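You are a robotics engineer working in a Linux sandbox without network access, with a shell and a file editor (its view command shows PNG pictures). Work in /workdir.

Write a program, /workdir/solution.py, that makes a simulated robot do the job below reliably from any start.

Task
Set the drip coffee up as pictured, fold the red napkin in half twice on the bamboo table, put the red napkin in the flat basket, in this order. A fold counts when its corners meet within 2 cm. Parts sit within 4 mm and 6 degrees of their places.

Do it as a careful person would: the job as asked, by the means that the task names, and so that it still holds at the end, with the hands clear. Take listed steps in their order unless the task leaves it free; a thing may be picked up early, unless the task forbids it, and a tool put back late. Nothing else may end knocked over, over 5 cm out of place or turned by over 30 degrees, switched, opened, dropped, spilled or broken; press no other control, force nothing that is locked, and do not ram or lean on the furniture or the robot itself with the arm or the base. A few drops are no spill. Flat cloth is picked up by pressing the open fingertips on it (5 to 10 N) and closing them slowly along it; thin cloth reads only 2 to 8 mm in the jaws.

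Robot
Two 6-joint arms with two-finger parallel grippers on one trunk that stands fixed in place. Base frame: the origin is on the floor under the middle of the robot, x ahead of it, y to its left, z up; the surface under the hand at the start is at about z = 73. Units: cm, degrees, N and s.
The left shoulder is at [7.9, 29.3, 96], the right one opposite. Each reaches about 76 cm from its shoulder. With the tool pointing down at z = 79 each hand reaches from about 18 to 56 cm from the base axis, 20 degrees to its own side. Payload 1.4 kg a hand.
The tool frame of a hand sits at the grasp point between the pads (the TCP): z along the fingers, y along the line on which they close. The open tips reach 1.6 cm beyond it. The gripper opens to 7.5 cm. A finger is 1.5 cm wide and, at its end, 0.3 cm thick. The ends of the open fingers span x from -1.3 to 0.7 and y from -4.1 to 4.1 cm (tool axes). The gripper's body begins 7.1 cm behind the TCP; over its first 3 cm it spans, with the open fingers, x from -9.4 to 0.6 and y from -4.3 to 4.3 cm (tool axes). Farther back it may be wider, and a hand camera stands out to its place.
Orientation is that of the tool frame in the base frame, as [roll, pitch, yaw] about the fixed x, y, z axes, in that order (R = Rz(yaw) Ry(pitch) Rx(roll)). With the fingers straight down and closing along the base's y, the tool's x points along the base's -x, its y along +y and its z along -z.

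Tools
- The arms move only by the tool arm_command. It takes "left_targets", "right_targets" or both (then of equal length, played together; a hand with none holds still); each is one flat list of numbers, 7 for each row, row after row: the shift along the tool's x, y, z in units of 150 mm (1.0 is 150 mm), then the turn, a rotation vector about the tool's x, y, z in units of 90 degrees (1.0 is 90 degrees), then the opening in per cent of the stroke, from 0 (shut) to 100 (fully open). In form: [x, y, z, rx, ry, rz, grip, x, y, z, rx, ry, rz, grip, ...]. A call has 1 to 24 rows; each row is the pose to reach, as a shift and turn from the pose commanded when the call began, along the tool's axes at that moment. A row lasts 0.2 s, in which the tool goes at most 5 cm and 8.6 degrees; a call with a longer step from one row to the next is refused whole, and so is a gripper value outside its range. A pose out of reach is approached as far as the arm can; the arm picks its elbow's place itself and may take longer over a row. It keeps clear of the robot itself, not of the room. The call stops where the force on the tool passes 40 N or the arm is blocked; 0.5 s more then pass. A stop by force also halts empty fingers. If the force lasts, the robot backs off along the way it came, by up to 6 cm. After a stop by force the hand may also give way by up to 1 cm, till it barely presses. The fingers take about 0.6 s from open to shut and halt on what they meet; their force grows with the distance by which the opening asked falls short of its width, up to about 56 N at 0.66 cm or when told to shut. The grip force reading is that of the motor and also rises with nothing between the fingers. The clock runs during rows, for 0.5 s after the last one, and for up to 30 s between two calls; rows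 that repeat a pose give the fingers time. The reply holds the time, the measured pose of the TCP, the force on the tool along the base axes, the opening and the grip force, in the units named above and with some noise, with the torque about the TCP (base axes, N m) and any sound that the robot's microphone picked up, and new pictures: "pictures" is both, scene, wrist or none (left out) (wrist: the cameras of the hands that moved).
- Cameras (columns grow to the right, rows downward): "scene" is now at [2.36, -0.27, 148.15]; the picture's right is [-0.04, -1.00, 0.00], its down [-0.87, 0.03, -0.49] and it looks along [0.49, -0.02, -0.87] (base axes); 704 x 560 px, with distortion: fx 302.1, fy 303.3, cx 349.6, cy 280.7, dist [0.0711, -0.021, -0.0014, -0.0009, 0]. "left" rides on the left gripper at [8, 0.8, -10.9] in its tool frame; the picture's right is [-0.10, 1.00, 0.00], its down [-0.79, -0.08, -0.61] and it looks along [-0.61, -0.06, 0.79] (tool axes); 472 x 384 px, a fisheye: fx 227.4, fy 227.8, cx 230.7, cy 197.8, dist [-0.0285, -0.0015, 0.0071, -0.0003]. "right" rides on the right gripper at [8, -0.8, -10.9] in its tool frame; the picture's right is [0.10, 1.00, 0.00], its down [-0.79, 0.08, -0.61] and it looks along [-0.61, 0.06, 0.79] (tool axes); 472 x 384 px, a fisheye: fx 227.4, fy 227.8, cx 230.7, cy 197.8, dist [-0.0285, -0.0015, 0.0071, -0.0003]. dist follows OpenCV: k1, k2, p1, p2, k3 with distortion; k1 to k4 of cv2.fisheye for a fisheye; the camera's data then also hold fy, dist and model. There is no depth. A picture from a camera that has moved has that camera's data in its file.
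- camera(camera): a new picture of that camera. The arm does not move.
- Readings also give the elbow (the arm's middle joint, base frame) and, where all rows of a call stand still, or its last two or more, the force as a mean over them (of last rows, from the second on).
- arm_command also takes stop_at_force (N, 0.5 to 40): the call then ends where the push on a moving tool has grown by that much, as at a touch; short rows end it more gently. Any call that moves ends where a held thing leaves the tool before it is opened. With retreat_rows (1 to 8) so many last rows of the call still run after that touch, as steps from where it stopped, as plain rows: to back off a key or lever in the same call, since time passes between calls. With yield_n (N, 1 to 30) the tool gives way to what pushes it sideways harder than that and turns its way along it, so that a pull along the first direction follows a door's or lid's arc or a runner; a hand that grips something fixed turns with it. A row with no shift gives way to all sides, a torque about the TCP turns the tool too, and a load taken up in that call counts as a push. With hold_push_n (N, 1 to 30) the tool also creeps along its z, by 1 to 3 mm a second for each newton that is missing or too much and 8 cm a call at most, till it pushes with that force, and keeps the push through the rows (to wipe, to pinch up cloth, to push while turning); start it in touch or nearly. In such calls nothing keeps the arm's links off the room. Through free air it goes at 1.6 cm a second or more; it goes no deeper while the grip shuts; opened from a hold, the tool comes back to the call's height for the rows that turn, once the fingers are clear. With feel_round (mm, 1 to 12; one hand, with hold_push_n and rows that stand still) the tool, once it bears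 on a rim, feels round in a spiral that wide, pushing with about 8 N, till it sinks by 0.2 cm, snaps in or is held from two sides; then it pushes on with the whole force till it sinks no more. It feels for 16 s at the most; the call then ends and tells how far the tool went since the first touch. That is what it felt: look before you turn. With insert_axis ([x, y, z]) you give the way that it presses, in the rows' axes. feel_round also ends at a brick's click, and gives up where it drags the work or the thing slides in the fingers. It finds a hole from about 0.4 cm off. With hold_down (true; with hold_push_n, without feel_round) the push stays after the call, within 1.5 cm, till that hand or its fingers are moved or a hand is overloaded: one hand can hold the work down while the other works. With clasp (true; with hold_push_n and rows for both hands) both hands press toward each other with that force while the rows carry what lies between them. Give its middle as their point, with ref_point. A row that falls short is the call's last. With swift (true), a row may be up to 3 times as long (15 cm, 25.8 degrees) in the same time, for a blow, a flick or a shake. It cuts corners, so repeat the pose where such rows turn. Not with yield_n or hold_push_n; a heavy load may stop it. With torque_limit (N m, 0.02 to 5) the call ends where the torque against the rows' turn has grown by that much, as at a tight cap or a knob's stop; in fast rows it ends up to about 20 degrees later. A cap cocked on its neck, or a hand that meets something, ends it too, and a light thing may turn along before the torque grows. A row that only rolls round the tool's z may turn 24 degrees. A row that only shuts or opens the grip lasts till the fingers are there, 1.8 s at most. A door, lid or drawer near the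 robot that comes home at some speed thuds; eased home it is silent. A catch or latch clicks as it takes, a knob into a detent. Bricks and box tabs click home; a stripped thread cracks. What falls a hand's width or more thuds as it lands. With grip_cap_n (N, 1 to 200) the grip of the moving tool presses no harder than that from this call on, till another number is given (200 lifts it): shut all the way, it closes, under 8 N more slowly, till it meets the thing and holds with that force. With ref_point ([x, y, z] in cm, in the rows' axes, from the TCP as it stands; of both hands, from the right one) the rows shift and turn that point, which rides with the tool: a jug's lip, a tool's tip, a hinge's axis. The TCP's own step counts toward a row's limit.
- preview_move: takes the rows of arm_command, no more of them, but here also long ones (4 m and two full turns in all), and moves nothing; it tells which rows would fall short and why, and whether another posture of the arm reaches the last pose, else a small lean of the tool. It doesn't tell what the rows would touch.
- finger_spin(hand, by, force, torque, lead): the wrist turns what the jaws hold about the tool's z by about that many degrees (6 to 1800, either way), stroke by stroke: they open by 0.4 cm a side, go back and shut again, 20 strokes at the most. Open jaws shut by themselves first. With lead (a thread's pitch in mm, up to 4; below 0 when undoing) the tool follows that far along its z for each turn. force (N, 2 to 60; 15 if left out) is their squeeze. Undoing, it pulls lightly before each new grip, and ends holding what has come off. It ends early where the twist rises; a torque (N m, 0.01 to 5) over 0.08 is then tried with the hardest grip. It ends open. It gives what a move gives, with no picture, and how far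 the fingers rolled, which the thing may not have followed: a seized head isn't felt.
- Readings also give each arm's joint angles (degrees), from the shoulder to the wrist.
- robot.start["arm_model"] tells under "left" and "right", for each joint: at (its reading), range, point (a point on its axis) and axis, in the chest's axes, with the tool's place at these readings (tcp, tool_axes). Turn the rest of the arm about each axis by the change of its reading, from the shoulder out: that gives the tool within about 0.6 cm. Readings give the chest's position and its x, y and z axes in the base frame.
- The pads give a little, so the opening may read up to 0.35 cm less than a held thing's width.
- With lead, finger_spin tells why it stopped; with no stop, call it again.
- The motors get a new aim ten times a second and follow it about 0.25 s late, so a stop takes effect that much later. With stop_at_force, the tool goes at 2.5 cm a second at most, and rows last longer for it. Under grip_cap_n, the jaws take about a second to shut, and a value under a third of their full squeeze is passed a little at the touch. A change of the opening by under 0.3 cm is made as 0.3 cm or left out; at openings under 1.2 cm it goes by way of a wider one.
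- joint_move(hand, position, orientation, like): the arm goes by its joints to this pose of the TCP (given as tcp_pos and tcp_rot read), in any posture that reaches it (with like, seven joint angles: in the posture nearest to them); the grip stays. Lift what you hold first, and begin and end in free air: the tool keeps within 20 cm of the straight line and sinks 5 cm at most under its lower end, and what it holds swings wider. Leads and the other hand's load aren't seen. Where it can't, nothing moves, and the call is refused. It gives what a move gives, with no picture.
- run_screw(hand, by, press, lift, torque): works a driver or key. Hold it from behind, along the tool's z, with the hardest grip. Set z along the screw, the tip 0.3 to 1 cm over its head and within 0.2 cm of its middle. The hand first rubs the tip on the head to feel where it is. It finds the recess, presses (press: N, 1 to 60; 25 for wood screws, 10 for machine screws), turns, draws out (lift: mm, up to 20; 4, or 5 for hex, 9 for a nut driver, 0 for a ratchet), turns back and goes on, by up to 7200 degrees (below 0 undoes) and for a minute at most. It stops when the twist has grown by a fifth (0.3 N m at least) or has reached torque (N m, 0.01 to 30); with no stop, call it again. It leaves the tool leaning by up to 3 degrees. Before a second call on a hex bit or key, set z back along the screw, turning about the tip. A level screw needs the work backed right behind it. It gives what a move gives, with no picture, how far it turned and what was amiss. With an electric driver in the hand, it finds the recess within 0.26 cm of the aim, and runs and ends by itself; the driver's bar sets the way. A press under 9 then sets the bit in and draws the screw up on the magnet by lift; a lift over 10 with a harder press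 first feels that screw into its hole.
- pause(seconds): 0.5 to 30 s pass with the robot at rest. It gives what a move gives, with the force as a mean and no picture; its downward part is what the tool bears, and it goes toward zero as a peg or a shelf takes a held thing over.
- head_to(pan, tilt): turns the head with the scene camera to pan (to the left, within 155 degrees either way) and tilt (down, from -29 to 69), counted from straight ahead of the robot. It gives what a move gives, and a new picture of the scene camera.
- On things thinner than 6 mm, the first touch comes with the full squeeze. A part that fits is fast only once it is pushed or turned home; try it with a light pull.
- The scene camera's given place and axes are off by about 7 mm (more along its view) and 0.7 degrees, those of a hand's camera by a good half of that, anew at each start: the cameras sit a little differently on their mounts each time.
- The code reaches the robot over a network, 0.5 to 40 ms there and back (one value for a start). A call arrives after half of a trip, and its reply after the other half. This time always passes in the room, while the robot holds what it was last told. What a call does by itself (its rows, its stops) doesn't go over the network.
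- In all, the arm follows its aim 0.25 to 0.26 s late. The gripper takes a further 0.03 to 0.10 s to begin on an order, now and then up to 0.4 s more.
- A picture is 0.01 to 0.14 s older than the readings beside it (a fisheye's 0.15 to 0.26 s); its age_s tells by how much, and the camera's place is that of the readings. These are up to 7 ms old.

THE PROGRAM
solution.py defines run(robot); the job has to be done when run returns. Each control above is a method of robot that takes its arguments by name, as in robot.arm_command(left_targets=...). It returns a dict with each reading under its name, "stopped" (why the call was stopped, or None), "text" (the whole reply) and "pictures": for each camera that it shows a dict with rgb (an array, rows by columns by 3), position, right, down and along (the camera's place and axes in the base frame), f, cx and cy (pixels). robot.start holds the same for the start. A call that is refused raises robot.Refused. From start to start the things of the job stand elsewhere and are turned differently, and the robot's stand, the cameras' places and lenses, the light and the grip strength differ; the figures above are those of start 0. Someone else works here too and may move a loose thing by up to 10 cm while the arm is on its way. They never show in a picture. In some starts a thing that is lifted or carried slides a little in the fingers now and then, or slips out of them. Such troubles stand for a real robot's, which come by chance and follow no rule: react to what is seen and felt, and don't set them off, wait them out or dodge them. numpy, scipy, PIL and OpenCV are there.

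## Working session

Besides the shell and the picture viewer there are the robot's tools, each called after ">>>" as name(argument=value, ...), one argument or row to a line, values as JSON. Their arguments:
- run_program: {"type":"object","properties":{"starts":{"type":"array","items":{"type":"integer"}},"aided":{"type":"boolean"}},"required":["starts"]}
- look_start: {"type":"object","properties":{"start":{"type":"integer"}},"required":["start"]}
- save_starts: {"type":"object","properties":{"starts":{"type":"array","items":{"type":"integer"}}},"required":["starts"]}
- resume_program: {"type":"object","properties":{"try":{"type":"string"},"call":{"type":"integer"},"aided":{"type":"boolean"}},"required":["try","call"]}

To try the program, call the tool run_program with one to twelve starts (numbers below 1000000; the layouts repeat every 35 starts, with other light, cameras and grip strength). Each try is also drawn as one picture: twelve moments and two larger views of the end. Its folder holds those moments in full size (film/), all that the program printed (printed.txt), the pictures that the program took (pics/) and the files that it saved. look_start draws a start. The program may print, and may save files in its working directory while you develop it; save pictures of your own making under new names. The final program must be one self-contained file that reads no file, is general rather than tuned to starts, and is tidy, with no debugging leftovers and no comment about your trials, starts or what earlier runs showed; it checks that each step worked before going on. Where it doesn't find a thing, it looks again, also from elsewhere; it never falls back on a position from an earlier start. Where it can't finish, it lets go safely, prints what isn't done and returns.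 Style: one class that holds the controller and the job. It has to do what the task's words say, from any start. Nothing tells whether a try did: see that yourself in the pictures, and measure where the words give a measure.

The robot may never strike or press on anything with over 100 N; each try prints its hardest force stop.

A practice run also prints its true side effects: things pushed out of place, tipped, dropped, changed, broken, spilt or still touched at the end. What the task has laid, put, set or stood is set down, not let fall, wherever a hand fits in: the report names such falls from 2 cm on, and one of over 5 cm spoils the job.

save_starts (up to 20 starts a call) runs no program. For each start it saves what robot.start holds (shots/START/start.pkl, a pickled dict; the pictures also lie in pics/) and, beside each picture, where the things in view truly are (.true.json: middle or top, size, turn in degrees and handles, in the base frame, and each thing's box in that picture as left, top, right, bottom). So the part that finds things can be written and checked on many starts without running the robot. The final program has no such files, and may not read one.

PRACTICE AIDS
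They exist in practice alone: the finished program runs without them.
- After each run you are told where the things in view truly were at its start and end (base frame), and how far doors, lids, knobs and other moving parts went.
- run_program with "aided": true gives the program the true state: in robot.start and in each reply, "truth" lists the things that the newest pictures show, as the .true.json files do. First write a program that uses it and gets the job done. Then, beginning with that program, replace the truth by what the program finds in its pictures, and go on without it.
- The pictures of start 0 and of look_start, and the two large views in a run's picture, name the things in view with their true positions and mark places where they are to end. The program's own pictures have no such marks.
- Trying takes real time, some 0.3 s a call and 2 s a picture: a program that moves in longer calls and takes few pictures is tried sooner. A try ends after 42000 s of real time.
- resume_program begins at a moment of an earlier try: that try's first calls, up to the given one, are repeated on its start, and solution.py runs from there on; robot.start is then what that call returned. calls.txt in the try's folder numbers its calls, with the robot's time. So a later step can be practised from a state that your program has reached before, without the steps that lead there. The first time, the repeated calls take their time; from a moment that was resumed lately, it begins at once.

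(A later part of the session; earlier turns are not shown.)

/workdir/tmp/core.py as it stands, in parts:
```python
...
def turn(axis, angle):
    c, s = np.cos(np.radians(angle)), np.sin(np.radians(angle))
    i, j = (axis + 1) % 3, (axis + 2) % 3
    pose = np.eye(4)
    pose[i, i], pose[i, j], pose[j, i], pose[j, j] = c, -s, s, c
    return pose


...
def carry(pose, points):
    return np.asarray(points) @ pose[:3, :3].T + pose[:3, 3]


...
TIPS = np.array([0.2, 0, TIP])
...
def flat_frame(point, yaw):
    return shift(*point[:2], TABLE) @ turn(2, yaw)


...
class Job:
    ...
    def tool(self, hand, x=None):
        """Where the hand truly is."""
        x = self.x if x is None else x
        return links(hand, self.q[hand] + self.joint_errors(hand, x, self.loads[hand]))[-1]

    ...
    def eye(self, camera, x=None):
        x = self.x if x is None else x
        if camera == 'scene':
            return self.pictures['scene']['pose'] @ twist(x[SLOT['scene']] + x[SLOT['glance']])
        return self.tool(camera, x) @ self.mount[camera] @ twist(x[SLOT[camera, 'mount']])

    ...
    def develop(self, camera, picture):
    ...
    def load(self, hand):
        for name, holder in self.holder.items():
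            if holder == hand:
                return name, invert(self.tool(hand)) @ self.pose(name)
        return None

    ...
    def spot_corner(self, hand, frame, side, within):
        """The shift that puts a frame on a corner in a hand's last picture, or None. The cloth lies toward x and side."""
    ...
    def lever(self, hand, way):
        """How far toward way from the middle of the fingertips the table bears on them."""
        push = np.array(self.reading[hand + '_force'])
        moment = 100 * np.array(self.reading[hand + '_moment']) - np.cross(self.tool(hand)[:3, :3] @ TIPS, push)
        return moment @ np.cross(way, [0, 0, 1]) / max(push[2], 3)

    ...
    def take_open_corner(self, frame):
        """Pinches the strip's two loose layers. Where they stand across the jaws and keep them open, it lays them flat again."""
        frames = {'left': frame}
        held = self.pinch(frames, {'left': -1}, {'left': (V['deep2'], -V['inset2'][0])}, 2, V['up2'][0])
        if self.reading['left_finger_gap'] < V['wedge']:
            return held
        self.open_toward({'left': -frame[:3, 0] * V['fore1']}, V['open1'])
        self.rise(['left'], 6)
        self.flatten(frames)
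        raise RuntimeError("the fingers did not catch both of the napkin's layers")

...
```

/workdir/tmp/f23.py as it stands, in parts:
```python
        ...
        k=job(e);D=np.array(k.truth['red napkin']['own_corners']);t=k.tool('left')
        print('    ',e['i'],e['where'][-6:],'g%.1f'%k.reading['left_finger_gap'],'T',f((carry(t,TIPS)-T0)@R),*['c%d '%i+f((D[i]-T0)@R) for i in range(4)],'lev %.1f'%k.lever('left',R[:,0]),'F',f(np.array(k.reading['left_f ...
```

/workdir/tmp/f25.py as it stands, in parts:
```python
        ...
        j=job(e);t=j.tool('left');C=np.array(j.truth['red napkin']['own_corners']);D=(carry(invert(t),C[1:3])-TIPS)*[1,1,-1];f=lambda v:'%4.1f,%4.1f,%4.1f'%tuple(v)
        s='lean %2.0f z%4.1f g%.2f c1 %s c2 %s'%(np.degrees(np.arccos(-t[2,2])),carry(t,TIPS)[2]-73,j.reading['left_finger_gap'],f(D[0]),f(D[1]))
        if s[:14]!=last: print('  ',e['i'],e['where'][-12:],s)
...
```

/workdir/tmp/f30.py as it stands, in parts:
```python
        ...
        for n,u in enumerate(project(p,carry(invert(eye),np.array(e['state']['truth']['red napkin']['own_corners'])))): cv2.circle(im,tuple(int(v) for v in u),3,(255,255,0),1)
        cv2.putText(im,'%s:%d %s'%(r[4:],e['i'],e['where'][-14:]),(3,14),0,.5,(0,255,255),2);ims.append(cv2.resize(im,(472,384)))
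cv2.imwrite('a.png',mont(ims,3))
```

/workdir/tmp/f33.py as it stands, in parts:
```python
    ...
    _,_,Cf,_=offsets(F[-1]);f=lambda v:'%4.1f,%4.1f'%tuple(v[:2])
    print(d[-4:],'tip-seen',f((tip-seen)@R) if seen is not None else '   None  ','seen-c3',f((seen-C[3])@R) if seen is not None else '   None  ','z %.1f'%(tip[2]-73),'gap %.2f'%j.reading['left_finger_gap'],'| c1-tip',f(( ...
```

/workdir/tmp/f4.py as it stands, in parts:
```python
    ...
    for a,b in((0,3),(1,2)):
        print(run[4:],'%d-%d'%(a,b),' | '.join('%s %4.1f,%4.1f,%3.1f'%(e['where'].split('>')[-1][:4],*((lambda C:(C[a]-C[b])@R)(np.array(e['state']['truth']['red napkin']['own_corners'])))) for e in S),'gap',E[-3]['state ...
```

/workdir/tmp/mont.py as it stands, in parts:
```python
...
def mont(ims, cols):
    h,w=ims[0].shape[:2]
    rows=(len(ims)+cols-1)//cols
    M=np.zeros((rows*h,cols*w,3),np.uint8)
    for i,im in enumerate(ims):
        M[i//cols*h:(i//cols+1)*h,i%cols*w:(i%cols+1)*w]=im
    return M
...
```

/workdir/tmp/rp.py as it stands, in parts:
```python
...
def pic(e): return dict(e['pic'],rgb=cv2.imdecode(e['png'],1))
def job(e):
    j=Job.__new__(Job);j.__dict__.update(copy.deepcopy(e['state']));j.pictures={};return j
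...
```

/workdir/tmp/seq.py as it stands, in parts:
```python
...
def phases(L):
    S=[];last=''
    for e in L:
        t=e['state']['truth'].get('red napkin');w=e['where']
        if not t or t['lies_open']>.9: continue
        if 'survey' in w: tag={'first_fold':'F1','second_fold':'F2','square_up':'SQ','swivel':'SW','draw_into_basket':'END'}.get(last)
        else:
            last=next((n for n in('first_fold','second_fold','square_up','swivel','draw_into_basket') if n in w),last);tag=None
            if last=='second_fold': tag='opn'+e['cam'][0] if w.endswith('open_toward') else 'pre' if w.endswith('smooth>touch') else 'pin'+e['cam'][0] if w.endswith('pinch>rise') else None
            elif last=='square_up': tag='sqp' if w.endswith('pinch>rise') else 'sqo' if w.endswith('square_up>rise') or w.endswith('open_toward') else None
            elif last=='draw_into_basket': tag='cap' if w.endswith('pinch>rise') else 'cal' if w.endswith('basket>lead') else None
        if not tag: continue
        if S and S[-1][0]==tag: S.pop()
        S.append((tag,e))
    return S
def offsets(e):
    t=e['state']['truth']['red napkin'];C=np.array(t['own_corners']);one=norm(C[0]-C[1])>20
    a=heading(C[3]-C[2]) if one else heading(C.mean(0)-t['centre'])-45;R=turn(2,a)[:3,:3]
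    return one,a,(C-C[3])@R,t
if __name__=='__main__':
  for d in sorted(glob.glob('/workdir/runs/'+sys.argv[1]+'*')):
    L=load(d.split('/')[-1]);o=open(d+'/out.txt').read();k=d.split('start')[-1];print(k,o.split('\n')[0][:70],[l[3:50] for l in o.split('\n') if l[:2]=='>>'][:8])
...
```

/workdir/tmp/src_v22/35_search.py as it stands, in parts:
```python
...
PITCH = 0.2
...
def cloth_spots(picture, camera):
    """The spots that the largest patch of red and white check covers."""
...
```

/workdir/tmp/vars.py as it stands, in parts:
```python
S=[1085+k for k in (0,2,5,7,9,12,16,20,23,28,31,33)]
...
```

```bash
cd /workdir/tmp && grep -n "def cloth_spots" -A28 ../src/35_search.py; cat > f40.py <<'E'
# f40.py RUN...: all fold-2 left pinches: readings, outer cloth, outcome
from seq import *
import re
ims=[]
for run in sys.argv[1:]:
  for d in sorted(glob.glob('/workdir/runs/'+run+'_*')):
    L=load(d.split('/')[-1]);P=phases(L);F=[e for t,e in P if t=='F2' and not offsets(e)[0]]
    E=[e for e in L if 'second_fold' in e['where'] and e['cam']=='left']
    I=[n for n,e in enumerate(E) if e['where'].endswith('pressed')]
    for i in I:
        if i+2>=len(E): continue
        r=next((n for n in range(i+1,len(E)) if E[n]['where'].endswith('rise')),None)
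        if r is None: continue
        e0,e1,e2=E[i],E[r-1],E[r];j0,j1,j2=job(e0),job(e1),job(e2)
        one,a,C0,_=offsets(e0);R=turn(2,a)[:3,:3];way=R[:,0];C2=offsets(e2)[2]
        if not one: continue
        p=j2.develop('left',pic(e2));S=(cloth_spots(p,j2.eye('left'))-carry(j2.tool('left'),TIPS))@R
        p1=j1.develop('left',pic(e1));S1=(cloth_spots(p1,j1.eye('left'))-carry(j1.tool('left'),TIPS))@R
        out=lambda S:np.sum((S[:,0]<-.5)&(S[:,0]>-5)&(abs(S[:,1])<5))*PITCH**2
        lv=lambda j:j.lever('left',way);T=j0.tool('left');T1=j1.tool('left')
        roll=lambda T:np.degrees(T[:3,1][2])*np.sign(T[:3,1]@way)
        res=''
        if i==I[-1] and F: Cf=offsets(F[-1])[2];res='c1 %4.1f,%4.1f c2 %5.1f,%4.1f'%(*Cf[1,:2],*Cf[2,:2])
        print(run,d[-4:],e0['i'],'s %4.1f,%4.1f'%tuple((C0[1]-C0[2])[:2]),'lean %2.0f'%j0.tilts['left'][1],'sw %3.0f'%j0.tilts['left'][0],'lev %4.1f F %4.1f'%(lv(j0),j0.reading['left_force'][2]),'roll %4.1f>%4.1f'%(roll(T),roll(T1)),'mv %4.1f,%4.1f,%4.1f'%tuple((carry(T1,TIPS)-carry(T,TIPS))@R),'gap %.2f'%j2.reading['left_finger_gap'],'dz %4.1f'%(C2[1,2]-C2[2,2]),'z2 %3.1f'%(C2[2,2]-(carry(j2.tool('left'),TIPS)-carry(T,TIPS))[2]),'out %.1f %.1f'%(out(S1),out(S)),res)
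        im=pic(e2)['rgb'][...,::-1];im=cv2.resize(im[115:235,170:303][::-1,::-1],(200,180),interpolation=cv2.INTER_CUBIC)
        im=np.clip(im*1.3,0,255).astype('u1');cv2.putText(im,'%s:%d'%(d[-4:],e0['i']),(3,14),0,.5,(0,255,255),2);ims.append(im)
cv2.imwrite('a.png',mont(ims,9))
E
python f40.py 046 047 048 049
```

```text
67:def cloth_spots(picture, camera):
68-    """The spots that the largest patch of red and white check covers."""
69-    planes, clear = from_above(picture, camera)
70-    light, blue, red = np.moveaxis(planes, 2, 0)
71-    pink = (blue + 0.7 * red > 0.135) & (light + 1.5 * red > 0.35) & clear
72-    check = cv2.blur((pink & (red > 0.08)).astype(np.float32), (11, 11)) > 0.2
73-    mask = pink & (cv2.dilate(check.astype(np.uint8), np.ones((13, 13), np.uint8)) > 0)
74-    count, labels = cv2.connectedComponents(mask.astype(np.uint8))
75-    return GRID[labels == 1 + np.argmax(np.bincount(labels[mask] - 1, minlength=1))] if count > 1 else GRID[:0, 0]
76-
77-
78-def cloth_corners(spots, yaw):
79-    """The corners of a patch, counter-clockwise from the near left as seen along yaw, and its frame."""
80-    (x, y), _, angle = cv2.minAreaRect(spots[:, :2].astype(np.float32))
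81-    frame = shift(x, y, TABLE) @ turn(2, yaw + (angle - yaw + 45) % 90 - 45)
82-    return spots[np.argmax(carry(invert(frame), spots)[:, :2] @ np.sign(CORNERS[:, :2]).T, axis=0)], frame
83-
84-
85-def table_edge(picture, camera, y):
86-    """How far ahead the table begins near y."""
87-    light = np.median(from_above(picture, camera)[0][:, abs(GRID[0, :, 1] - y) < 22, 0], axis=1)[:150]
88-    return GRID[3 + np.argmax((light[6:] - light[:-6]) * light[6:] ** 2), 0, 0]
046 1001 40 s  1.0, 0.1 lean  6 sw   0 lev -1.0 F  9.4 roll  2.0>10.7 mv  2.0, 0.0, 0.1 gap 0.22 dz  0.1 z2 1.2 out 0.0 0.0 c1  0.1, 0.5 c2  -0.9,-0.0
046 1003 40 s  1.2, 0.4 lean  6 sw   0 lev -0.9 F  9.9 roll  2.3>11.0 mv  2.0, 0.2, 0.2 gap 0.18 dz  2.0 z2 -0.3 out 0.0 0.0 c1 -0.0, 1.5 c2  -0.4, 0.4
046 1004 40 s  1.3, 1.1 lean  6 sw   0 lev -1.0 F  9.1 roll  2.0>10.3 mv  1.8,-0.1, 0.1 gap 0.18 dz  2.4 z2 -0.2 out 0.0 0.0 c1  1.2, 1.1 c2 -11.3,-7.6
046 t981 40 s  0.9, 0.3 lean  6 sw   0 lev  1.0 F  9.6 roll  1.8>10.7 mv  2.4, 0.1, 0.0 gap 0.20 dz  0.1 z2 1.0 out 0.0 0.0 c1  3.7, 0.6 c2   3.6,-0.1
046 t982 49 s  0.3, 1.7 lean  6 sw   0 lev -2.0 F  7.8 roll  1.0> 7.7 mv  1.3,-0.2, 0.1 gap 0.23 dz  2.3 z2 -1.7 out 0.0 0.0 c1  2.4,-1.8 c2   1.9,-4.3
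046 t985 40 s  0.6, 0.2 lean  6 sw   0 lev -0.4 F 10.2 roll  1.2> 7.8 mv  1.8, 0.0, 0.0 gap 0.84 dz  0.9 z2 0.7 out 0.0 0.0 c1  1.2, 0.9 c2  -1.6,-0.2
046 t986 43 s  1.3, 0.7 lean  6 sw   0 lev  1.0 F  7.7 roll  2.2> 9.8 mv  1.8, 0.2,-0.0 gap 0.21 dz  0.3 z2 1.1 out 0.0 0.0 c1  0.3, 0.8 c2  -0.8, 0.6
046 t987 46 s  0.8,-0.2 lean  4 sw   5 lev -0.3 F 10.0 roll  1.3> 8.8 mv  1.7, 0.2, 0.0 gap 0.24 dz  0.6 z2 1.2 out 0.0 0.0 c1  1.9, 0.1 c2   1.5, 0.8
046 t989 46 s  0.4,-0.2 lean  6 sw   0 lev -0.9 F  9.5 roll  0.8> 9.4 mv  2.2,-0.1,-0.0 gap 0.22 dz  0.9 z2 1.9 out 0.0 0.0 c1  0.3, 1.0 c2  -0.8, 1.6
046 t992 40 s  1.5, 0.6 lean  6 sw   0 lev  0.8 F  9.0 roll 11.3>17.3 mv  0.9, 0.5, 0.5 gap 0.22 dz  0.8 z2 0.9 out 0.0 0.0 c1 -1.3, 3.0 c2  -3.1, 2.2
046 t996 40 s  1.5, 0.5 lean  6 sw   0 lev  0.1 F  8.2 roll  1.7>10.2 mv  2.2,-0.1, 0.1 gap 0.18 dz  0.0 z2 -0.2 out 0.0 0.0 c1  0.3, 1.0 c2  -9.7,-3.3
046 t997 40 s  0.4,-0.5 lean  6 sw   0 lev -0.1 F  9.2 roll  1.4> 9.6 mv  2.0,-0.2, 0.0 gap 0.22 dz  2.2 z2 0.0 out 0.0 0.0 c1  2.9,-0.9 c2   2.4,-1.1
047 1016 40 s -0.1,-0.9 lean  8 sw   0 lev  0.9 F  8.8 roll  1.7> 6.7 mv  1.9,-0.0, 0.1 gap 0.76 dz  1.2 z2 -0.8 out 0.0 2.4 
047 1016 55 s -0.2,-0.5 lean  8 sw   0 lev  0.7 F  9.1 roll  1.9> 8.1 mv  2.3, 0.0, 0.0 gap 0.23 dz  0.4 z2 1.0 out 0.0 0.0 c1 -0.3,-1.1 c2  -0.1, 0.4
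047 1020 40 s  0.8,-0.3 lean  8 sw   0 lev -0.2 F  7.5 roll  1.5> 7.7 mv  2.4,-0.5, 0.0 gap 0.15 dz  0.0 z2 1.1 out 0.0 0.0 c1  0.0,-0.7 c2  -1.1,-0.8
047 1021 40 s  0.2,-0.3 lean  8 sw   0 lev -0.7 F 10.4 roll  1.6> 7.1 mv  2.0,-0.0, 0.0 gap 0.24 dz  1.8 z2 0.8 out 0.0 0.0 c1  0.3,-0.5 c2  -2.4, 0.4
047 1022 49 s -0.1,-0.5 lean  8 sw   0 lev  0.0 F  8.7 roll  0.9> 6.4 mv  1.9, 0.1, 0.0 gap 0.25 dz  2.6 z2 -0.0 out 0.0 0.0 
047 1024 40 s -0.4,-0.7 lean  8 sw   0 lev -2.0 F 10.5 roll  1.5> 5.8 mv  1.4,-0.1, 0.0 gap 0.80 dz -0.1 z2 1.0 out 0.0 0.0 
047 1024 58 s -0.2,-0.5 lean  8 sw   0 lev  1.2 F  8.3 roll  1.5> 7.9 mv  2.3,-0.5,-0.0 gap 0.23 dz  0.4 z2 1.0 out 0.0 0.0 c1  0.6, 0.5 c2  -0.7, 1.1
047 1031 40 s  0.2, 0.1 lean  8 sw   0 lev  0.4 F  7.9 roll  2.5> 8.3 mv  2.4,-0.4, 0.1 gap 0.28 dz -0.1 z2 0.3 out 0.0 0.0 c1  1.2,-0.8 c2   0.3,-0.4
047 1032 40 s -0.1,-0.8 lean  8 sw   0 lev -1.6 F  8.5 roll  0.9> 5.6 mv  1.9,-0.1,-0.0 gap 0.24 dz  0.2 z2 0.7 out 0.0 0.0 c1  0.4,-1.4 c2  -0.6,-0.3
047 1038 43 s -0.4,-0.5 lean  8 sw   0 lev -1.1 F  7.6 roll  2.7> 7.6 mv  1.8, 0.1,-0.0 gap 0.70 dz -0.1 z2 0.9 out 0.0 0.0 
047 1038 61 s -0.5,-0.6 lean  8 sw   0 lev  0.4 F  7.2 roll  2.6> 8.9 mv  2.3,-0.3, 0.1 gap 0.29 dz -0.7 z2 1.1 out 0.0 0.0 c1 -0.8, 2.5 c2  -3.0, 2.4
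047 1039 40 s  0.7,-0.2 lean  8 sw   0 lev  1.0 F  9.2 roll  2.1> 7.5 mv  1.9,-0.3, 0.0 gap 0.80 dz  1.0 z2 1.0 out 0.0 0.0 
047 1039 58 s  0.3,-0.2 lean  8 sw   0 lev  0.8 F  8.8 roll  2.0> 8.0 mv  2.4,-0.3, 0.0 gap 0.73 dz  1.0 z2 0.2 out 0.0 0.0 
047 1039 76 s  0.0, 0.0 lean  8 sw   0 lev  1.4 F  8.8 roll  1.7> 7.3 mv  2.2,-0.3, 0.0 gap 0.28 dz  1.4 z2 -0.1 out 0.0 0.0 
047 1040 40 s  0.7,-0.6 lean  8 sw   0 lev -0.2 F  9.5 roll  1.2> 6.7 mv  2.3,-0.2, 0.0 gap 0.21 dz  1.3 z2 -0.2 out 0.0 0.1 c1  0.1,-0.6 c2  -1.1, 0.5
047 1042 40 s  0.1,-0.2 lean  8 sw   0 lev -1.4 F  9.4 roll  1.8> 7.6 mv  2.3,-0.4,-0.0 gap 0.21 dz  0.7 z2 0.3 out 0.0 0.0 
048 1051 117 s  1.2,-0.8 lean  8 sw   0 lev -0.8 F  8.2 roll  1.3> 7.1 mv  2.3,-0.1,-0.0 gap 0.18 dz  0.8 z2 0.6 out 0.0 0.0 c1  0.6,-1.0 c2   0.7, 0.3
048 1053 117 s  0.7,-1.1 lean  8 sw   0 lev  0.4 F  8.8 roll  0.2> 5.5 mv  2.1,-0.2,-0.0 gap 0.22 dz -0.1 z2 0.5 out 0.0 0.0 c1 -1.1, 0.3 c2  -1.5, 1.1
048 1058 236 s  0.8,-0.5 lean  8 sw   0 lev -1.1 F  7.9 roll  2.5> 7.7 mv  2.0, 0.2, 0.0 gap 0.23 dz  0.0 z2 0.1 out 0.0 0.0 
048 1060 121 s  0.4,-0.6 lean  8 sw   0 lev -0.3 F 11.1 roll  1.7> 7.9 mv  2.4, 0.1, 0.1 gap 0.25 dz  0.0 z2 -0.0 out 0.0 0.0 c1  0.2, 0.2 c2   0.1, 0.4
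048 1061 125 s  2.8, 0.6 lean  8 sw   0 lev -1.1 F 10.7 roll  2.2> 8.1 mv  2.2, 0.2, 0.0 gap 0.18 dz  0.9 z2 0.2 out 0.0 0.8 c1 -0.2, 1.2 c2  -2.1, 1.3
048 1063 130 s  0.9,-0.2 lean  8 sw   0 lev  1.5 F  9.2 roll 12.0>16.9 mv  1.9, 0.2, 0.7 gap 0.21 dz -0.1 z2 1.4 out 0.0 0.0 c1  0.3, 0.1 c2  -0.7, 1.0
048 1070 170 s -0.9,-3.1 lean  8 sw   0 lev  1.3 F 10.2 roll  1.8> 7.8 mv  2.2,-0.1, 0.1 gap 0.20 dz  0.0 z2 0.9 out 0.0 0.0 c1  2.3,-1.8 c2   0.2, 1.2
048 1076 121 s  1.4,-0.5 lean  8 sw   0 lev  0.8 F  8.4 roll  2.4> 8.1 mv  2.1,-0.1, 0.0 gap 0.26 dz  1.3 z2 -0.1 out 0.0 0.0 
048 1076 132 s  0.7, 0.0 lean  8 sw   0 lev -0.1 F  9.0 roll  2.8> 8.8 mv  2.4,-0.2, 0.0 gap 0.24 dz  2.6 z2 0.1 out 0.0 0.0 c1  2.3,-0.9 c2   1.5,-0.5
048 1078 195 s  0.7,-0.7 lean  8 sw   0 lev -0.6 F 10.2 roll  0.4> 4.0 mv  1.3, 0.1, 0.0 gap 1.05 dz  1.6 z2 -0.7 out 0.0 3.9 
048 1078 214 s  0.1,-0.3 lean  8 sw   0 lev  1.0 F  8.9 roll  1.7> 5.8 mv  1.6, 0.4, 0.1 gap 0.28 dz -0.2 z2 0.5 out 0.0 0.0 c1 -0.1, 0.4 c2  -0.7, 1.1
048 1083 152 s  0.8,-0.6 lean  8 sw   0 lev  1.3 F  7.7 roll  1.7> 6.1 mv  1.7,-0.1, 0.0 gap 0.84 dz -0.4 z2 0.5 out 0.0 0.0 
048 1083 168 s  0.3,-0.2 lean  8 sw   0 lev  0.3 F  7.0 roll  2.2> 7.7 mv  2.1,-0.2, 0.0 gap 0.85 dz  0.3 z2 0.7 out 0.0 0.0 
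048 1083 184 s  0.1,-0.2 lean  8 sw   0 lev  0.2 F 10.2 roll  2.1> 7.7 mv  2.2,-0.0, 0.0 gap 0.34 dz -0.3 z2 0.5 out 0.0 0.0 c1 -0.4, 0.3 c2  -0.8, 0.9
048 t846 130 s  1.3, 0.4 lean  8 sw   0 lev -1.1 F  8.7 roll  1.6> 7.2 mv  2.2,-0.5,-0.0 gap 0.22 dz  0.2 z2 1.2 out 0.0 0.0 c1 -1.1, 0.6 c2  -2.0, 0.3
048 t864 137 s -0.3,-1.1 lean  8 sw   0 lev  1.8 F  8.1 roll  2.9> 8.8 mv  2.1,-0.3, 0.1 gap 0.19 dz  0.0 z2 1.3 out 0.0 0.0 c1  1.2,-0.7 c2  -0.0, 0.4
049 1085 149 s  1.0,-0.1 lean  8 sw   0 lev -0.9 F  9.4 roll  2.0> 7.9 mv  2.5, 0.0, 0.1 gap 0.17 dz  0.4 z2 -0.3 out 0.0 2.7 c1 -2.0, 0.2 c2 -13.6,-6.7
049 1087 133 s  0.6, 0.4 lean  8 sw   0 lev  1.3 F  8.7 roll 12.3>10.3 mv -1.4, 0.6, 0.5 gap 0.84 dz  1.2 z2 0.8 out 0.0 0.7 
049 1087 152 s  0.7, 0.4 lean  8 sw   0 lev  3.0 F  7.8 roll 12.1>10.5 mv -1.3, 0.5, 0.5 gap 0.84 dz  0.9 z2 1.3 out 0.0 0.0 
049 1087 171 s  0.6, 0.5 lean  8 sw   0 lev  1.6 F  9.2 roll 11.3>16.1 mv  1.7, 0.5, 0.7 gap 0.23 dz  0.4 z2 2.0 out 0.0 0.0 c1  0.9, 1.7 c2   1.0, 0.6
049 1090 143 s  0.2,-1.3 lean  8 sw   0 lev -0.3 F  7.9 roll  0.8> 6.3 mv  2.3,-0.1,-0.0 gap 0.29 dz -0.2 z2 0.5 out 0.0 0.0 c1  0.4,-0.2 c2  -0.1, 0.9
049 1092 171 s  0.8,-0.2 lean  8 sw   0 lev -0.3 F  8.8 roll  1.5> 6.8 mv  2.2,-0.3, 0.0 gap 0.17 dz  0.1 z2 1.0 out 0.0 0.0 c1  2.5,-1.6 c2   2.2,-1.4
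049 1094 125 s -0.4,-1.0 lean  8 sw   0 lev -0.6 F  8.7 roll -0.5> 5.1 mv  2.2,-0.5,-0.1 gap 0.20 dz  1.1 z2 0.2 out 0.0 0.0 c1  0.6,-0.1 c2  -1.1, 2.0
049 1097 114 s  0.9,-0.4 lean  8 sw   0 lev  0.5 F  9.3 roll  1.2> 6.6 mv  2.1,-0.0,-0.0 gap 0.22 dz  0.0 z2 0.1 out 0.0 0.1 c1  1.4,-0.5 c2   1.2, 0.6
049 1101 157 s  1.2, 0.6 lean  8 sw   0 lev -0.4 F  8.8 roll  1.8> 7.6 mv  2.4,-0.4,-0.0 gap 0.19 dz  0.2 z2 1.1 out 0.0 0.0 c1  0.8,-0.0 c2  -0.1,-0.7
049 1105 130 s  1.6,-0.2 lean  8 sw   0 lev -0.9 F  9.8 roll  2.7> 8.4 mv  2.3, 0.1, 0.0 gap 0.21 dz  0.1 z2 1.1 out 0.0 0.0 c1  0.3, 0.4 c2   0.7, 0.0
049 1108 188 s  1.6, 0.7 lean  8 sw   0 lev  0.8 F  8.9 roll  1.3> 7.6 mv  2.5,-0.5, 0.1 gap 0.15 dz  0.3 z2 0.9 out 0.0 0.0 
049 1113 147 s  2.0, 0.2 lean  8 sw   0 lev -0.8 F  9.8 roll  2.2> 8.9 mv  2.5, 0.5, 0.1 gap 0.16 dz  1.4 z2 -0.5 out 0.0 1.9 c1 -0.5,-0.0 c2 -11.7,-7.3
049 1116 130 s  1.0, 1.1 lean  8 sw   0 lev  0.8 F  9.4 roll  1.4> 6.5 mv  1.9,-0.5,-0.0 gap 0.21 dz  2.0 z2 0.2 out 0.0 0.0 c1  2.1, 1.3 c2  -0.9, 2.2
049 1118 164 s  0.8, 0.2 lean  8 sw   0 lev -0.6 F  7.9 roll  2.3> 8.5 mv  2.4,-0.3, 0.1 gap 0.19 dz -0.3 z2 1.2 out 0.0 0.0 c1  2.7,-0.5 c2   2.3,-1.2
```

View /workdir/tmp/a.png

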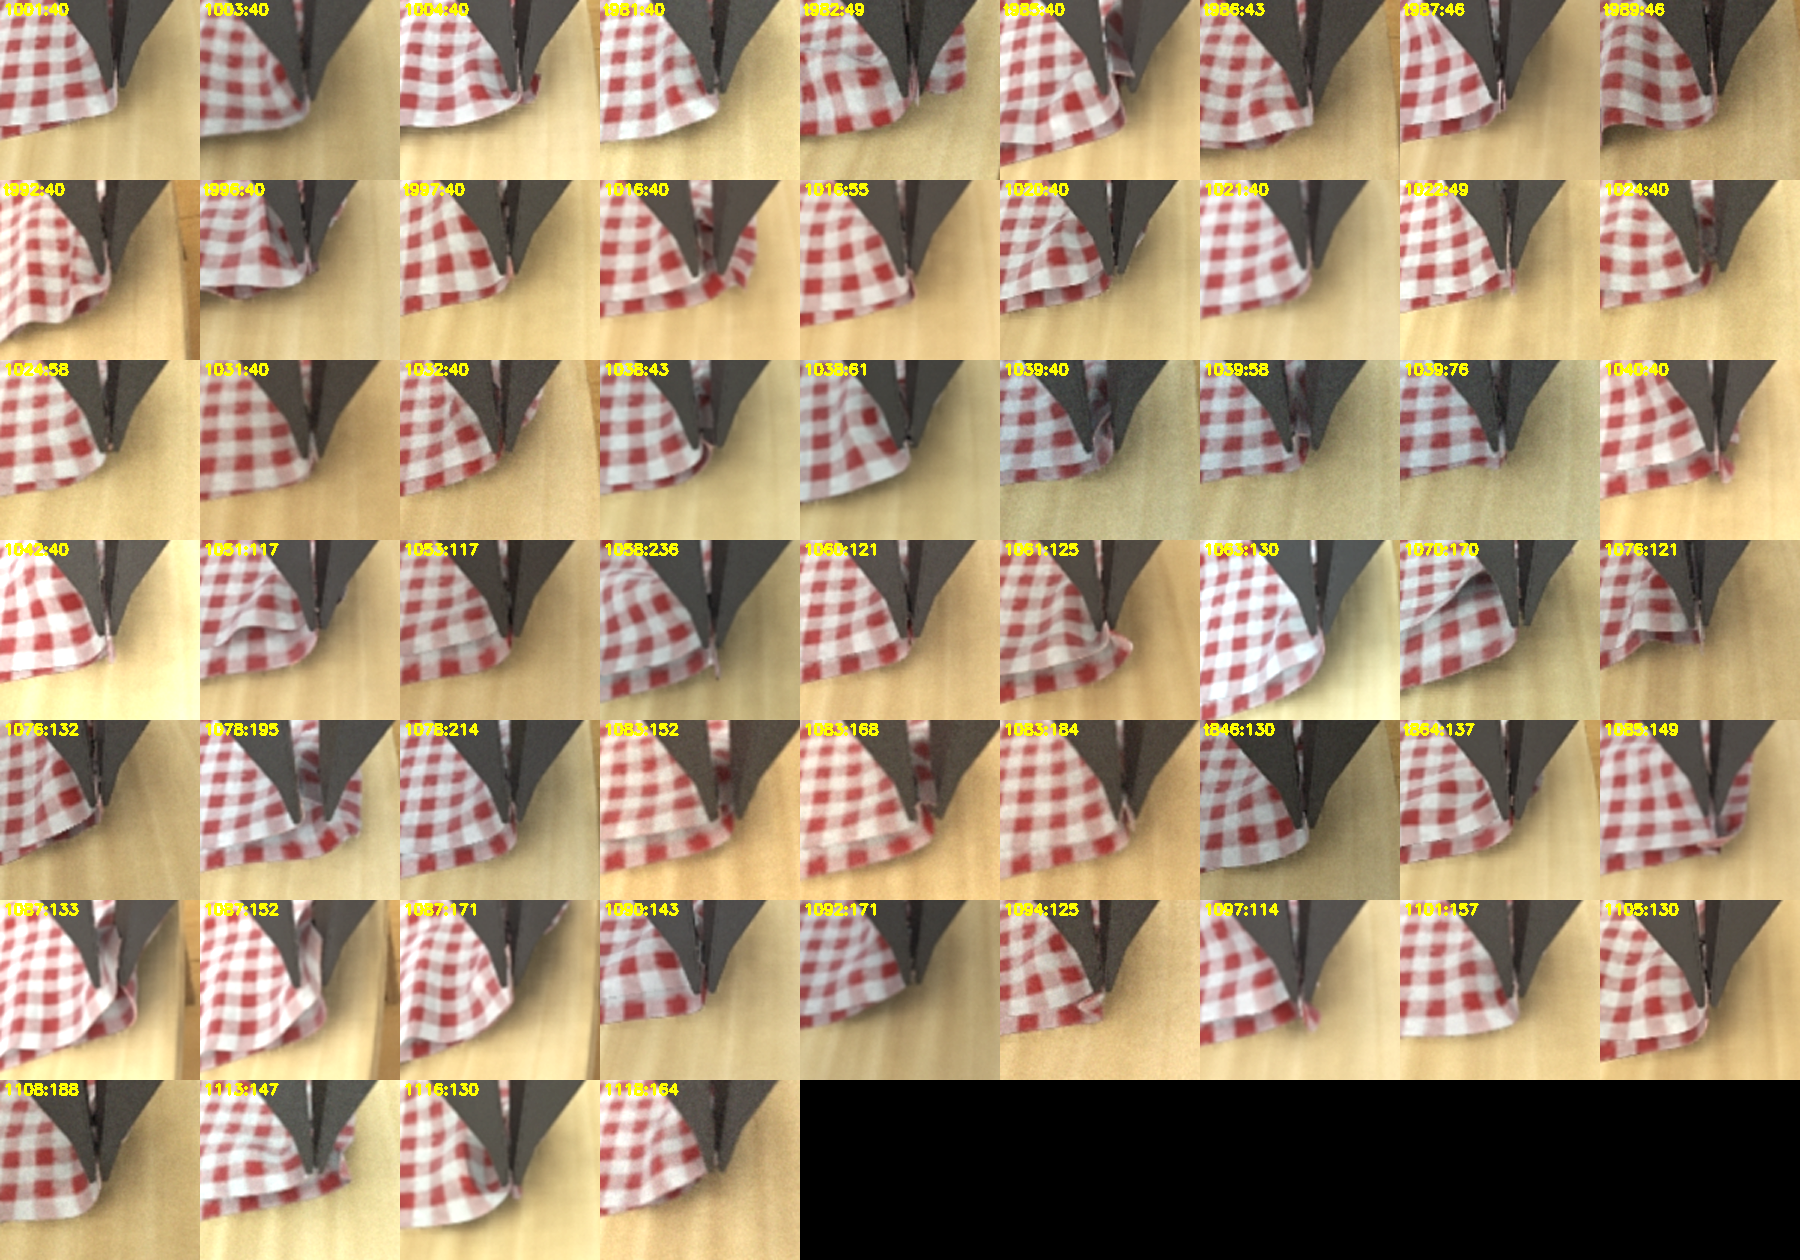

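```bash
cd /workdir/tmp && sed -n 1,66p ../src/35_search.py; cat > f41.py <<'E'
# f41.py RUN...: fold-2 packet length seen by the left wrist at each waypoint vs the outcome
from seq import *
import re
ims=[];D=[]
for run in sys.argv[1:]:
  for d in sorted(glob.glob('/workdir/runs/'+run+'_*')):
    L=load(d.split('/')[-1]);P=phases(L);F=[e for t,e in P if t=='F2' and not offsets(e)[0]]
    if not F: continue
    E=[e for e in L if 'second_fold' in e['where'] and e['cam']=='left'];i=max(n for n,e in enumerate(E) if e['where'].endswith('open_toward'))
    Cf=offsets(F[-1])[2];pl=[x for t_,x in P if t_=='pinl'][-1];a=offsets(pl)[1];R=turn(2,a)[:3,:3]
    s='';row=[]
    for e in E[i-5:i+2]+[E[-1]]:
        j=job(e);p=j.develop('left',pic(e));C=np.array(e['state']['truth']['red napkin']['own_corners']);tip=carry(j.tool('left'),TIPS)
        fr=flat_frame(C[3],a+180);k=j.spot_corner('left',fr,1,4)
        if k is None: s+='      None      |';row.append([np.nan]*3);continue
        S=(cloth_spots(p,j.eye('left'))-fr[:3,3]-k)@R;B=S[(S[:,1]<-1.5)&(S[:,1]>-4)]
        l=-np.quantile(B[:,0],.004);t=(tip-fr[:3,3]-k)@R;s+=' %5.1f %3.1f %4.1f |'%(t[0],t[2],l);row.append([t[0],t[2],l])
    base=max(Cf[0,0],0);print(run,d[-4:],s,'c1 %4.1f c2 %4.1f'%(Cf[1,0]-base,Cf[2,0]-base));D.append((run,row,Cf[1,0]-base,Cf[2,0]-base))
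pickle.dump(D,open('f41.pkl','wb'))
E
python f41.py 046 047 048 049
```

```text
def table_tint(picture):
    planes = picture['planes'][picture['clear'] > 0]
    wood = planes[(planes[:, 0] > 0.8) & (planes[:, 1] < -0.15) & (planes[:, 1] > -0.5)]
    return np.median(wood, axis=0) * [0, 1, 1] if len(wood) > 500 else np.array([0, -0.33, 0.12])


def likeness(picture, pose, name, offsets):
    """How well a thing's colours match, from 0 to 1, for each of many offsets in the camera's frame."""
    angles = np.arange(6) * np.pi / 3
    spots = np.array([[r * np.cos(a), r * np.sin(a), *rest] for r, *rest in COLOURS[name] for a in angles])
    seen = sample(picture['planes'], project(picture, carry(pose, spots[:, :3]) + offsets[:, None]))
    miss = (seen - picture['tint'] - spots[:, 3:]) / [0.17, 0.13 if name == 'tea' else 0.06, 0.04]
    return np.exp(-(miss ** 2).sum(-1) / 4).mean(1)


def search_table(picture, camera, name):
    """Likely poses of a thing that stands anywhere on the table, the best match first."""
    step = 0.4 if name in BODIES else 0.8
    yaws = {'server': range(0, 180, 9), 'basket': range(0, 90, 9)}.get(name, [0])
    tile = np.array(list(itertools.product(np.arange(-6, 6, step), np.arange(-6, 6, step), [0])))
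    seen, finds = invert(camera), []
    for x, y in itertools.product(range(24, 80, 12), range(-60, 42, 12)):
        colour = likeness(picture, seen @ shift(x, y, TABLE), name, tile @ seen[:3, :3].T)
        grid, colour = tile[colour > 0.2], colour[colour > 0.2]
        for yaw in yaws if len(grid) else []:
            pose = shift(x, y, TABLE) @ turn(2, yaw)
            edges = unhidden_edges(name, {name: pose}, camera[:3, 3])
            edges = edges if name in BODIES else edges[edges[:, 9] == STEP]
            score = colour * match(picture, seen @ pose, edges, grid @ seen[:3, :3].T, 3.5 * step)
            for _ in range(2):
                best = np.argmax(score)
                finds.append((score[best], shift(*grid[best]) @ pose))
                score[norm(grid - grid[best], axis=1) < 3] = -1
    poses = []
    for score, pose in sorted(finds, key=lambda find: -find[0])[:200]:
        if score > 0.05 and all(norm(pose[:3, 3] - other[:3, 3]) > 2.5 for other in poses):
            poses.append(pose)
    return poses[:4] + [pose @ turn(2, 180) for pose in poses[:4] if name == 'server']


def find_on_table(picture, camera, name):
    """The search's poses, fitted and scored, the best first."""
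    def edges_at(pose):
        return unhidden_edges(name, {name: camera @ pose}, camera[:3, 3])

    finds, none = [], np.zeros((1, 3))
    for pose in search_table(picture, camera, name):
        pose = fit_edges(picture, invert(camera) @ pose, np.diag([0.4, 0.4, 0.05, 0.3, 0.3, 4]) ** 2, edges_at)[0]
        score = match(picture, pose, edges_at(pose), none) * likeness(picture, pose, name, none)
        finds.append((score[0], camera @ pose))
    return sorted(finds, key=lambda find: -find[0])


# The spots of the table at which pictures are read for cloth and for the table's edge.
PITCH = 0.2
GRID = np.dstack(np.meshgrid(np.arange(12, 85, PITCH), np.arange(-68, 58, PITCH), TABLE + 0.2, indexing='ij'))


def from_above(picture, camera):
    """The picture's planes at the grid's spots, with colours beyond the table's, and where they can be seen."""
    pixels = project(picture, carry(invert(camera), GRID))
    return sample(picture['planes'], pixels) - picture['tint'], sample(picture['clear'], pixels) > 0.9


046 1001  -16.0 11.2 18.9 | -10.3 6.7 18.6 |  -6.1 2.7 17.1 |  -3.1 1.8 15.5 |  -2.7 1.3 15.1 |  -1.5 1.5 15.2 |  -1.7 7.1 15.1 |  -2.8 5.0 15.2 | c1 -0.4 c2 -1.5
046 1003  -16.5 11.1 17.7 | -10.4 6.6 16.9 |  -6.1 2.7 16.1 |  -3.2 1.7 15.4 |  -2.9 1.3 15.1 |  -1.9 1.5 15.2 |  -1.9 6.9 15.0 |  -2.9 5.0 14.9 | c1 -0.4 c2 -0.8
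046 1004  -15.2 11.0 20.1 | -10.1 6.7 19.4 |  -6.0 2.9 18.4 |  -2.8 2.0 17.4 |  -3.0 1.3 16.3 |  -2.0 1.6 16.4 |  -2.2 6.8 15.7 |  -3.6 5.3 16.1 | c1  0.6 c2 -11.9
046 t981  -16.0 11.4 16.9 | -10.1 6.9 15.9 |  -5.9 3.0 15.6 |  -3.0 1.9 13.8 |  -2.8 1.2 13.5 |  -1.6 1.3 13.5 |  -2.3 6.8 13.7 |  -6.3 5.3 16.5 | c1  3.4 c2  3.3
046 t982  -13.4 10.9 16.8 | -10.2 6.6 17.3 |  -6.2 2.7 16.3 |  -3.3 1.7 15.3 |  -3.1 1.4 15.1 |  -1.9 1.3 14.5 |  -2.6 6.7 14.3 |  -5.9 5.3 16.9 | c1  2.4 c2  1.9
046 t985  -13.8 11.7 17.5 |  -8.8 7.2 17.8 |  -4.8 3.3 17.4 |  -1.6 2.5 16.5 |  -1.6 1.7 15.8 |  -3.2 1.4 15.8 |  -4.7 7.0 16.5 |  -4.8 4.8 16.8 | c1  1.2 c2 -1.6
046 t986  -14.3 11.0 18.2 | -10.2 6.7 17.3 |  -6.0 2.8 18.1 |  -3.0 1.8 17.0 |  -2.8 1.5 16.3 |  -2.0 1.1 16.6 |  -2.1 6.5 15.8 |  -2.9 5.6 15.7 | c1 -0.2 c2 -1.3
046 t987  -14.2 11.5 16.7 |  -9.9 7.4 15.8 |  -6.1 3.5 15.8 |  -2.7 2.3 15.4 |  -2.4 1.3 15.2 |  -1.5 1.5 15.4 |  -1.5 6.9 14.5 |  -4.6 5.1 16.0 | c1  1.5 c2  1.1
046 t989  -13.3 11.1 15.1 |  -9.9 6.7 17.4 |  -6.1 2.8 17.2 |  -3.1 1.7 16.3 |  -2.9 1.3 15.6 |  -2.0 1.6 15.8 |  -2.4 6.8 15.7 |  -3.5 5.2 15.7 | c1  0.1 c2 -1.0
046 t992  -12.8 11.1 15.9 | -10.5 6.7 18.1 |  -6.3 2.8 17.8 |  -3.1 1.8 16.5 |  -3.7 1.3 16.4 |  -2.6 1.5 16.5 |  -2.7 7.0 15.9 |  -3.8 5.9 15.9 | c1 -1.3 c2 -3.1
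046 t996  -15.4 11.1 17.8 | -10.1 6.8 16.9 |  -6.0 2.9 16.8 |  -2.7 1.9 16.1 |  -2.7 1.4 14.9 |  -2.0 1.2 15.0 |  -2.4 6.6 14.7 |  -3.9 4.7 15.1 | c1  0.2 c2 -9.9
046 t997  -14.0 11.3 12.8 |  -9.9 7.0 15.0 |  -5.8 2.9 14.0 |  -2.6 2.0 13.7 |  -2.3 1.5 13.3 |  -1.9 1.4 13.3 |  -4.5 6.8 15.7 |  -5.8 4.8 15.9 | c1  2.8 c2  2.3
047 1016  -14.7 11.1 16.7 | -10.2 6.6 17.3 |  -6.0 2.8 15.9 |  -3.1 1.9 14.7 |  -3.2 1.3 14.8 |  -1.9 1.5 14.9 |  -2.2 7.0 14.7 |  -3.2 5.2 14.6 | c1 -0.3 c2 -0.1
047 1020  -16.2 11.2 18.5 | -10.0 6.7 17.4 |  -6.0 2.8 17.4 |  -3.4 1.9 16.3 |  -3.3 1.3 16.0 |  -2.1 1.6 16.0 |  -2.6 6.8 15.7 |  -3.4 4.7 15.5 | c1 -0.3 c2 -1.5
047 1021  -14.8 11.0 17.1 | -10.4 6.7 17.9 |  -6.1 2.7 16.6 |  -4.1 1.8 15.8 |  -3.9 1.7 15.6 |  -3.1 0.8 15.9 |  -3.8 6.3 15.9 |  -4.8 5.7 16.0 | c1  0.3 c2 -2.4
047 1024  -15.4 11.1 16.9 | -10.3 6.5 17.5 |  -6.2 2.8 15.7 |  -3.0 1.8 15.2 |  -2.9 1.4 15.2 |  -1.9 1.3 15.4 |  -2.0 6.6 15.0 |  -4.2 4.7 16.2 | c1  0.6 c2 -0.7
047 1031  -15.2 11.2 16.9 |  -9.7 6.7 17.5 |  -5.7 2.9 16.4 |  -2.7 2.0 15.1 |  -2.7 1.3 15.2 |  -1.8 1.5 15.3 |  -2.8 6.8 15.6 |  -3.9 5.3 15.6 | c1  1.2 c2  0.3
047 1032  -14.2 11.2 16.1 | -10.1 6.8 16.7 |  -6.0 2.9 16.3 |  -3.1 1.9 15.5 |  -3.2 1.3 15.7 |  -2.3 1.6 15.7 |  -2.3 6.8 15.2 |  -3.6 5.3 15.2 | c1  0.4 c2 -0.6
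047 1038  -13.0 11.2 13.0 | -10.6 6.7 16.6 |  -6.0 2.6 15.8 |  -3.3 1.8 15.0 |  -3.0 1.4 14.4 |  -1.8 1.2 14.8 |  -2.1 6.9 14.6 |  -3.7 5.4 14.9 | c1 -0.8 c2 -3.0
047 1040  -14.3 11.0 15.6 | -10.2 6.7 17.1 |  -6.0 2.8 16.8 |  -3.7 1.9 15.7 |  -3.6 1.4 15.9 |  -2.5 1.2 15.8 |  -2.4 6.7 15.3 |  -3.5 5.4 15.3 | c1 -0.3 c2 -1.5
048 1051  -15.3 11.0 17.5 | -10.3 6.6 17.4 |  -5.8 2.8 16.4 |  -2.9 1.7 15.6 |  -2.7 1.3 15.6 |  -1.5 1.6 15.8 |  -1.8 6.9 15.4 |  -3.6 5.4 15.3 | c1 -0.1 c2 -0.0
048 1053  -15.1 11.0 16.9 | -10.4 6.6 17.6 |  -6.4 2.7 16.7 |  -5.2 1.7 16.1 |  -4.9 1.4 16.1 |      None      |  -3.9 6.5 15.8 |  -5.1 5.3 15.4 | c1 -1.4 c2 -1.8
048 1060  -15.1 11.0 16.3 | -10.2 6.5 16.5 |  -6.7 2.7 15.6 |  -4.4 1.7 15.0 |  -4.1 1.3 14.7 |  -2.7 1.5 14.7 |  -3.0 7.0 14.6 |  -4.8 5.2 15.1 | c1  0.1 c2  0.0
048 1061  -13.4 11.1 16.5 | -10.2 6.6 17.5 |  -6.2 2.7 16.5 |  -3.7 1.8 15.5 |  -3.6 1.3 15.2 |  -2.1 1.4 15.4 |  -2.5 6.9 15.1 |  -3.9 5.4 15.0 | c1 -2.4 c2 -4.3
048 1063  -13.7 11.2 16.7 | -10.1 6.7 17.6 |  -5.9 2.7 17.2 |  -3.7 1.7 16.7 |  -3.6 1.2 16.5 |  -2.5 1.5 16.5 |  -2.4 6.9 15.8 |  -3.9 6.0 15.8 | c1 -0.3 c2 -1.3
048 1070  -14.8 11.1 16.9 |  -9.9 6.7 16.2 |  -5.9 2.8 15.5 |  -3.1 1.5 15.7 |  -5.3 1.3 17.7 |  -1.9 1.5 15.6 |  -4.5 7.0 17.0 |  -4.2 5.6 15.0 | c1  2.3 c2  0.2
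048 1076  -13.7 11.0 17.1 |  -9.8 6.6 16.0 |  -5.6 2.8 15.7 |  -2.9 1.8 14.7 |  -2.6 1.3 14.5 |  -1.5 1.5 14.5 |  -3.1 6.9 15.8 |  -4.5 5.3 15.9 | c1  1.5 c2  0.7
048 1078  -14.0 11.0 15.2 | -10.4 6.5 17.4 |  -6.3 2.7 16.5 |  -4.0 1.7 15.6 |  -3.9 1.1 15.7 |  -2.1 1.5 15.3 |  -2.5 6.9 15.2 |  -3.9 5.3 15.2 | c1 -0.3 c2 -0.9
048 1083  -15.1 11.0 16.6 | -10.0 6.6 17.7 |  -6.0 2.8 16.4 |  -4.3 1.8 15.6 |  -4.4 1.3 15.8 |  -2.9 1.5 15.7 |  -3.0 7.0 15.3 |  -4.4 5.4 15.2 | c1 -0.6 c2 -1.0
048 t846  -16.0 11.1 18.4 |  -9.3 6.7 17.5 |  -5.3 2.9 17.1 |  -4.9 2.1 18.2 |  -5.4 1.4 18.1 |      None      |  -3.6 6.3 17.0 |  -4.9 5.9 16.9 | c1 -2.1 c2 -3.0
048 t864  -14.6 11.1 16.8 |  -9.6 6.7 17.7 |  -5.6 2.8 16.7 |  -2.6 1.9 15.5 |  -2.5 1.4 15.6 |  -1.8 1.3 15.6 |  -1.9 6.6 15.2 |  -3.3 5.1 15.3 | c1  1.2 c2 -0.0
049 1085  -10.0 7.1 17.4 |  -5.6 6.1 15.1 |  -4.3 3.5 15.4 |  -2.8 1.7 15.3 |  -2.9 1.1 15.2 |  -1.5 1.4 15.2 |  -1.6 7.0 15.0 |  -2.9 5.4 15.0 | c1 -2.3 c2 -13.9
049 1087   -9.9 7.2 16.6 |  -5.6 6.1 14.8 |  -4.1 3.6 14.8 |  -2.9 1.8 14.9 |  -2.7 1.4 15.0 |  -1.7 1.3 15.2 |  -2.9 6.7 15.6 |  -3.7 5.7 15.5 | c1  0.7 c2  0.8
049 1090  -10.1 7.1 17.1 |  -5.8 6.2 15.4 |  -4.4 3.5 15.3 |  -3.1 1.8 15.3 |  -2.9 1.4 15.4 |      None      |  -1.8 6.6 15.0 |  -3.5 4.7 15.5 | c1  0.4 c2 -0.1
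049 1092  -10.0 7.4 17.1 |  -5.5 6.3 15.2 |  -4.2 3.8 15.1 |  -2.8 1.9 14.5 |  -2.7 1.3 14.7 |  -1.8 1.3 14.9 |  -2.2 6.5 14.8 |  -4.6 4.9 15.9 | c1  1.7 c2  1.4
049 1094  -10.0 7.3 16.5 |  -5.7 6.4 15.1 |  -4.2 3.8 14.9 |  -2.9 1.8 15.2 |  -2.1 1.2 14.8 |  -1.9 1.5 15.1 |  -1.8 6.7 14.6 |  -2.7 4.1 14.5 | c1  0.6 c2 -1.1
049 1097  -10.2 7.1 17.0 |  -5.7 6.1 15.7 |  -4.2 3.5 15.3 |  -3.0 1.8 14.8 |  -3.1 1.3 15.2 |  -1.5 1.6 15.1 |  -2.5 6.9 15.7 |  -4.3 5.3 15.9 | c1  0.5 c2  0.2
049 1101   -9.7 7.2 16.8 |  -5.5 6.2 15.3 |  -4.1 3.6 15.4 |  -2.6 1.7 15.5 |  -2.5 1.3 15.6 |  -1.5 1.5 15.6 |  -2.3 6.8 15.7 |  -3.6 4.8 15.6 | c1  0.3 c2 -0.6
049 1105   -9.8 7.3 16.9 |  -5.6 6.3 15.1 |  -4.1 3.7 15.2 |  -2.9 2.0 15.6 |  -3.0 1.2 15.5 |  -1.5 1.4 15.4 |  -1.8 6.8 15.0 |  -3.1 5.3 15.2 | c1 -0.3 c2  0.1
049 1113  -10.2 7.2 18.9 |  -5.0 6.1 15.5 |  -3.9 3.5 15.9 |  -2.9 1.8 16.7 |  -2.9 1.3 17.1 |  -1.4 1.5 17.0 |  -1.6 7.0 16.0 |  -3.0 5.4 15.9 | c1 -1.5 c2 -12.7
049 1116   -9.8 7.3 16.7 |  -5.6 6.3 14.8 |  -4.2 3.7 15.0 |  -2.9 2.0 15.1 |  -2.8 1.4 15.2 |  -1.5 1.2 15.3 |  -2.9 6.8 16.2 |  -4.8 4.5 16.7 | c1  2.1 c2 -0.9
049 1118   -9.7 7.3 15.9 |  -5.5 6.4 14.2 |  -4.0 3.7 14.2 |  -2.7 1.8 14.0 |  -2.9 1.2 14.0 |  -1.7 1.6 14.0 |  -3.9 7.0 15.9 |  -5.1 5.1 16.0 | c1  2.1 c2  1.8
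```

```bash
cd /workdir/tmp && cat > f42.py <<'E'
# f42.py run_start...: both wrists in the first legs of fold 2
from seq import *
ims=[]
for k in sys.argv[1:]:
    L=load(k.replace('_','_start').replace('startt','start'));E=[e for e in L if 'second_fold' in e['where']]
    i=max(n for n,e in enumerate(E) if e['where'].endswith('pinch>rise'))
    print(k,[(e['state']['reading']['left_finger_gap']) for e in E[i-7:i+16] if e['cam']=='left'])
    for n in (1,2,3,4,5,6):
        e=E[i+n];im=pic(e)['rgb'][...,::-1];im=cv2.resize(im[0:300,50:420][::-1,::-1],(300,243),interpolation=cv2.INTER_AREA)
        im=np.clip(im*1.2,0,255).astype('u1');cv2.putText(im,'%s:%d %s'%(k[4:],e['i'],e['cam']),(3,14),0,.5,(0,255,255),2);ims.append(im)
cv2.imwrite('a.png',mont(ims,6))
E
python f42.py 049_1085 049_1113 046_1004 046_996 049_1105 049_1116
```

```text
049_1085 [0.2, 0.17, 0.17, 0.17, 0.17, 0.17, 0.17, 0.17]
049_1113 [0.16, 0.16, 0.16, 0.16, 0.16, 0.16, 0.16, 0.16]
046_1004 [0.18, 0.18, 0.18, 0.18, 0.18, 0.18, 3.45]
046_996 [0.18, 0.18, 0.18, 0.18, 0.18, 0.18, 3.54]
049_1105 [0.21, 0.21, 0.21, 0.21, 0.21, 0.21, 0.21, 0.21]
049_1116 [0.23, 0.21, 0.21, 0.21, 0.21, 0.21, 0.21, 0.21]
```

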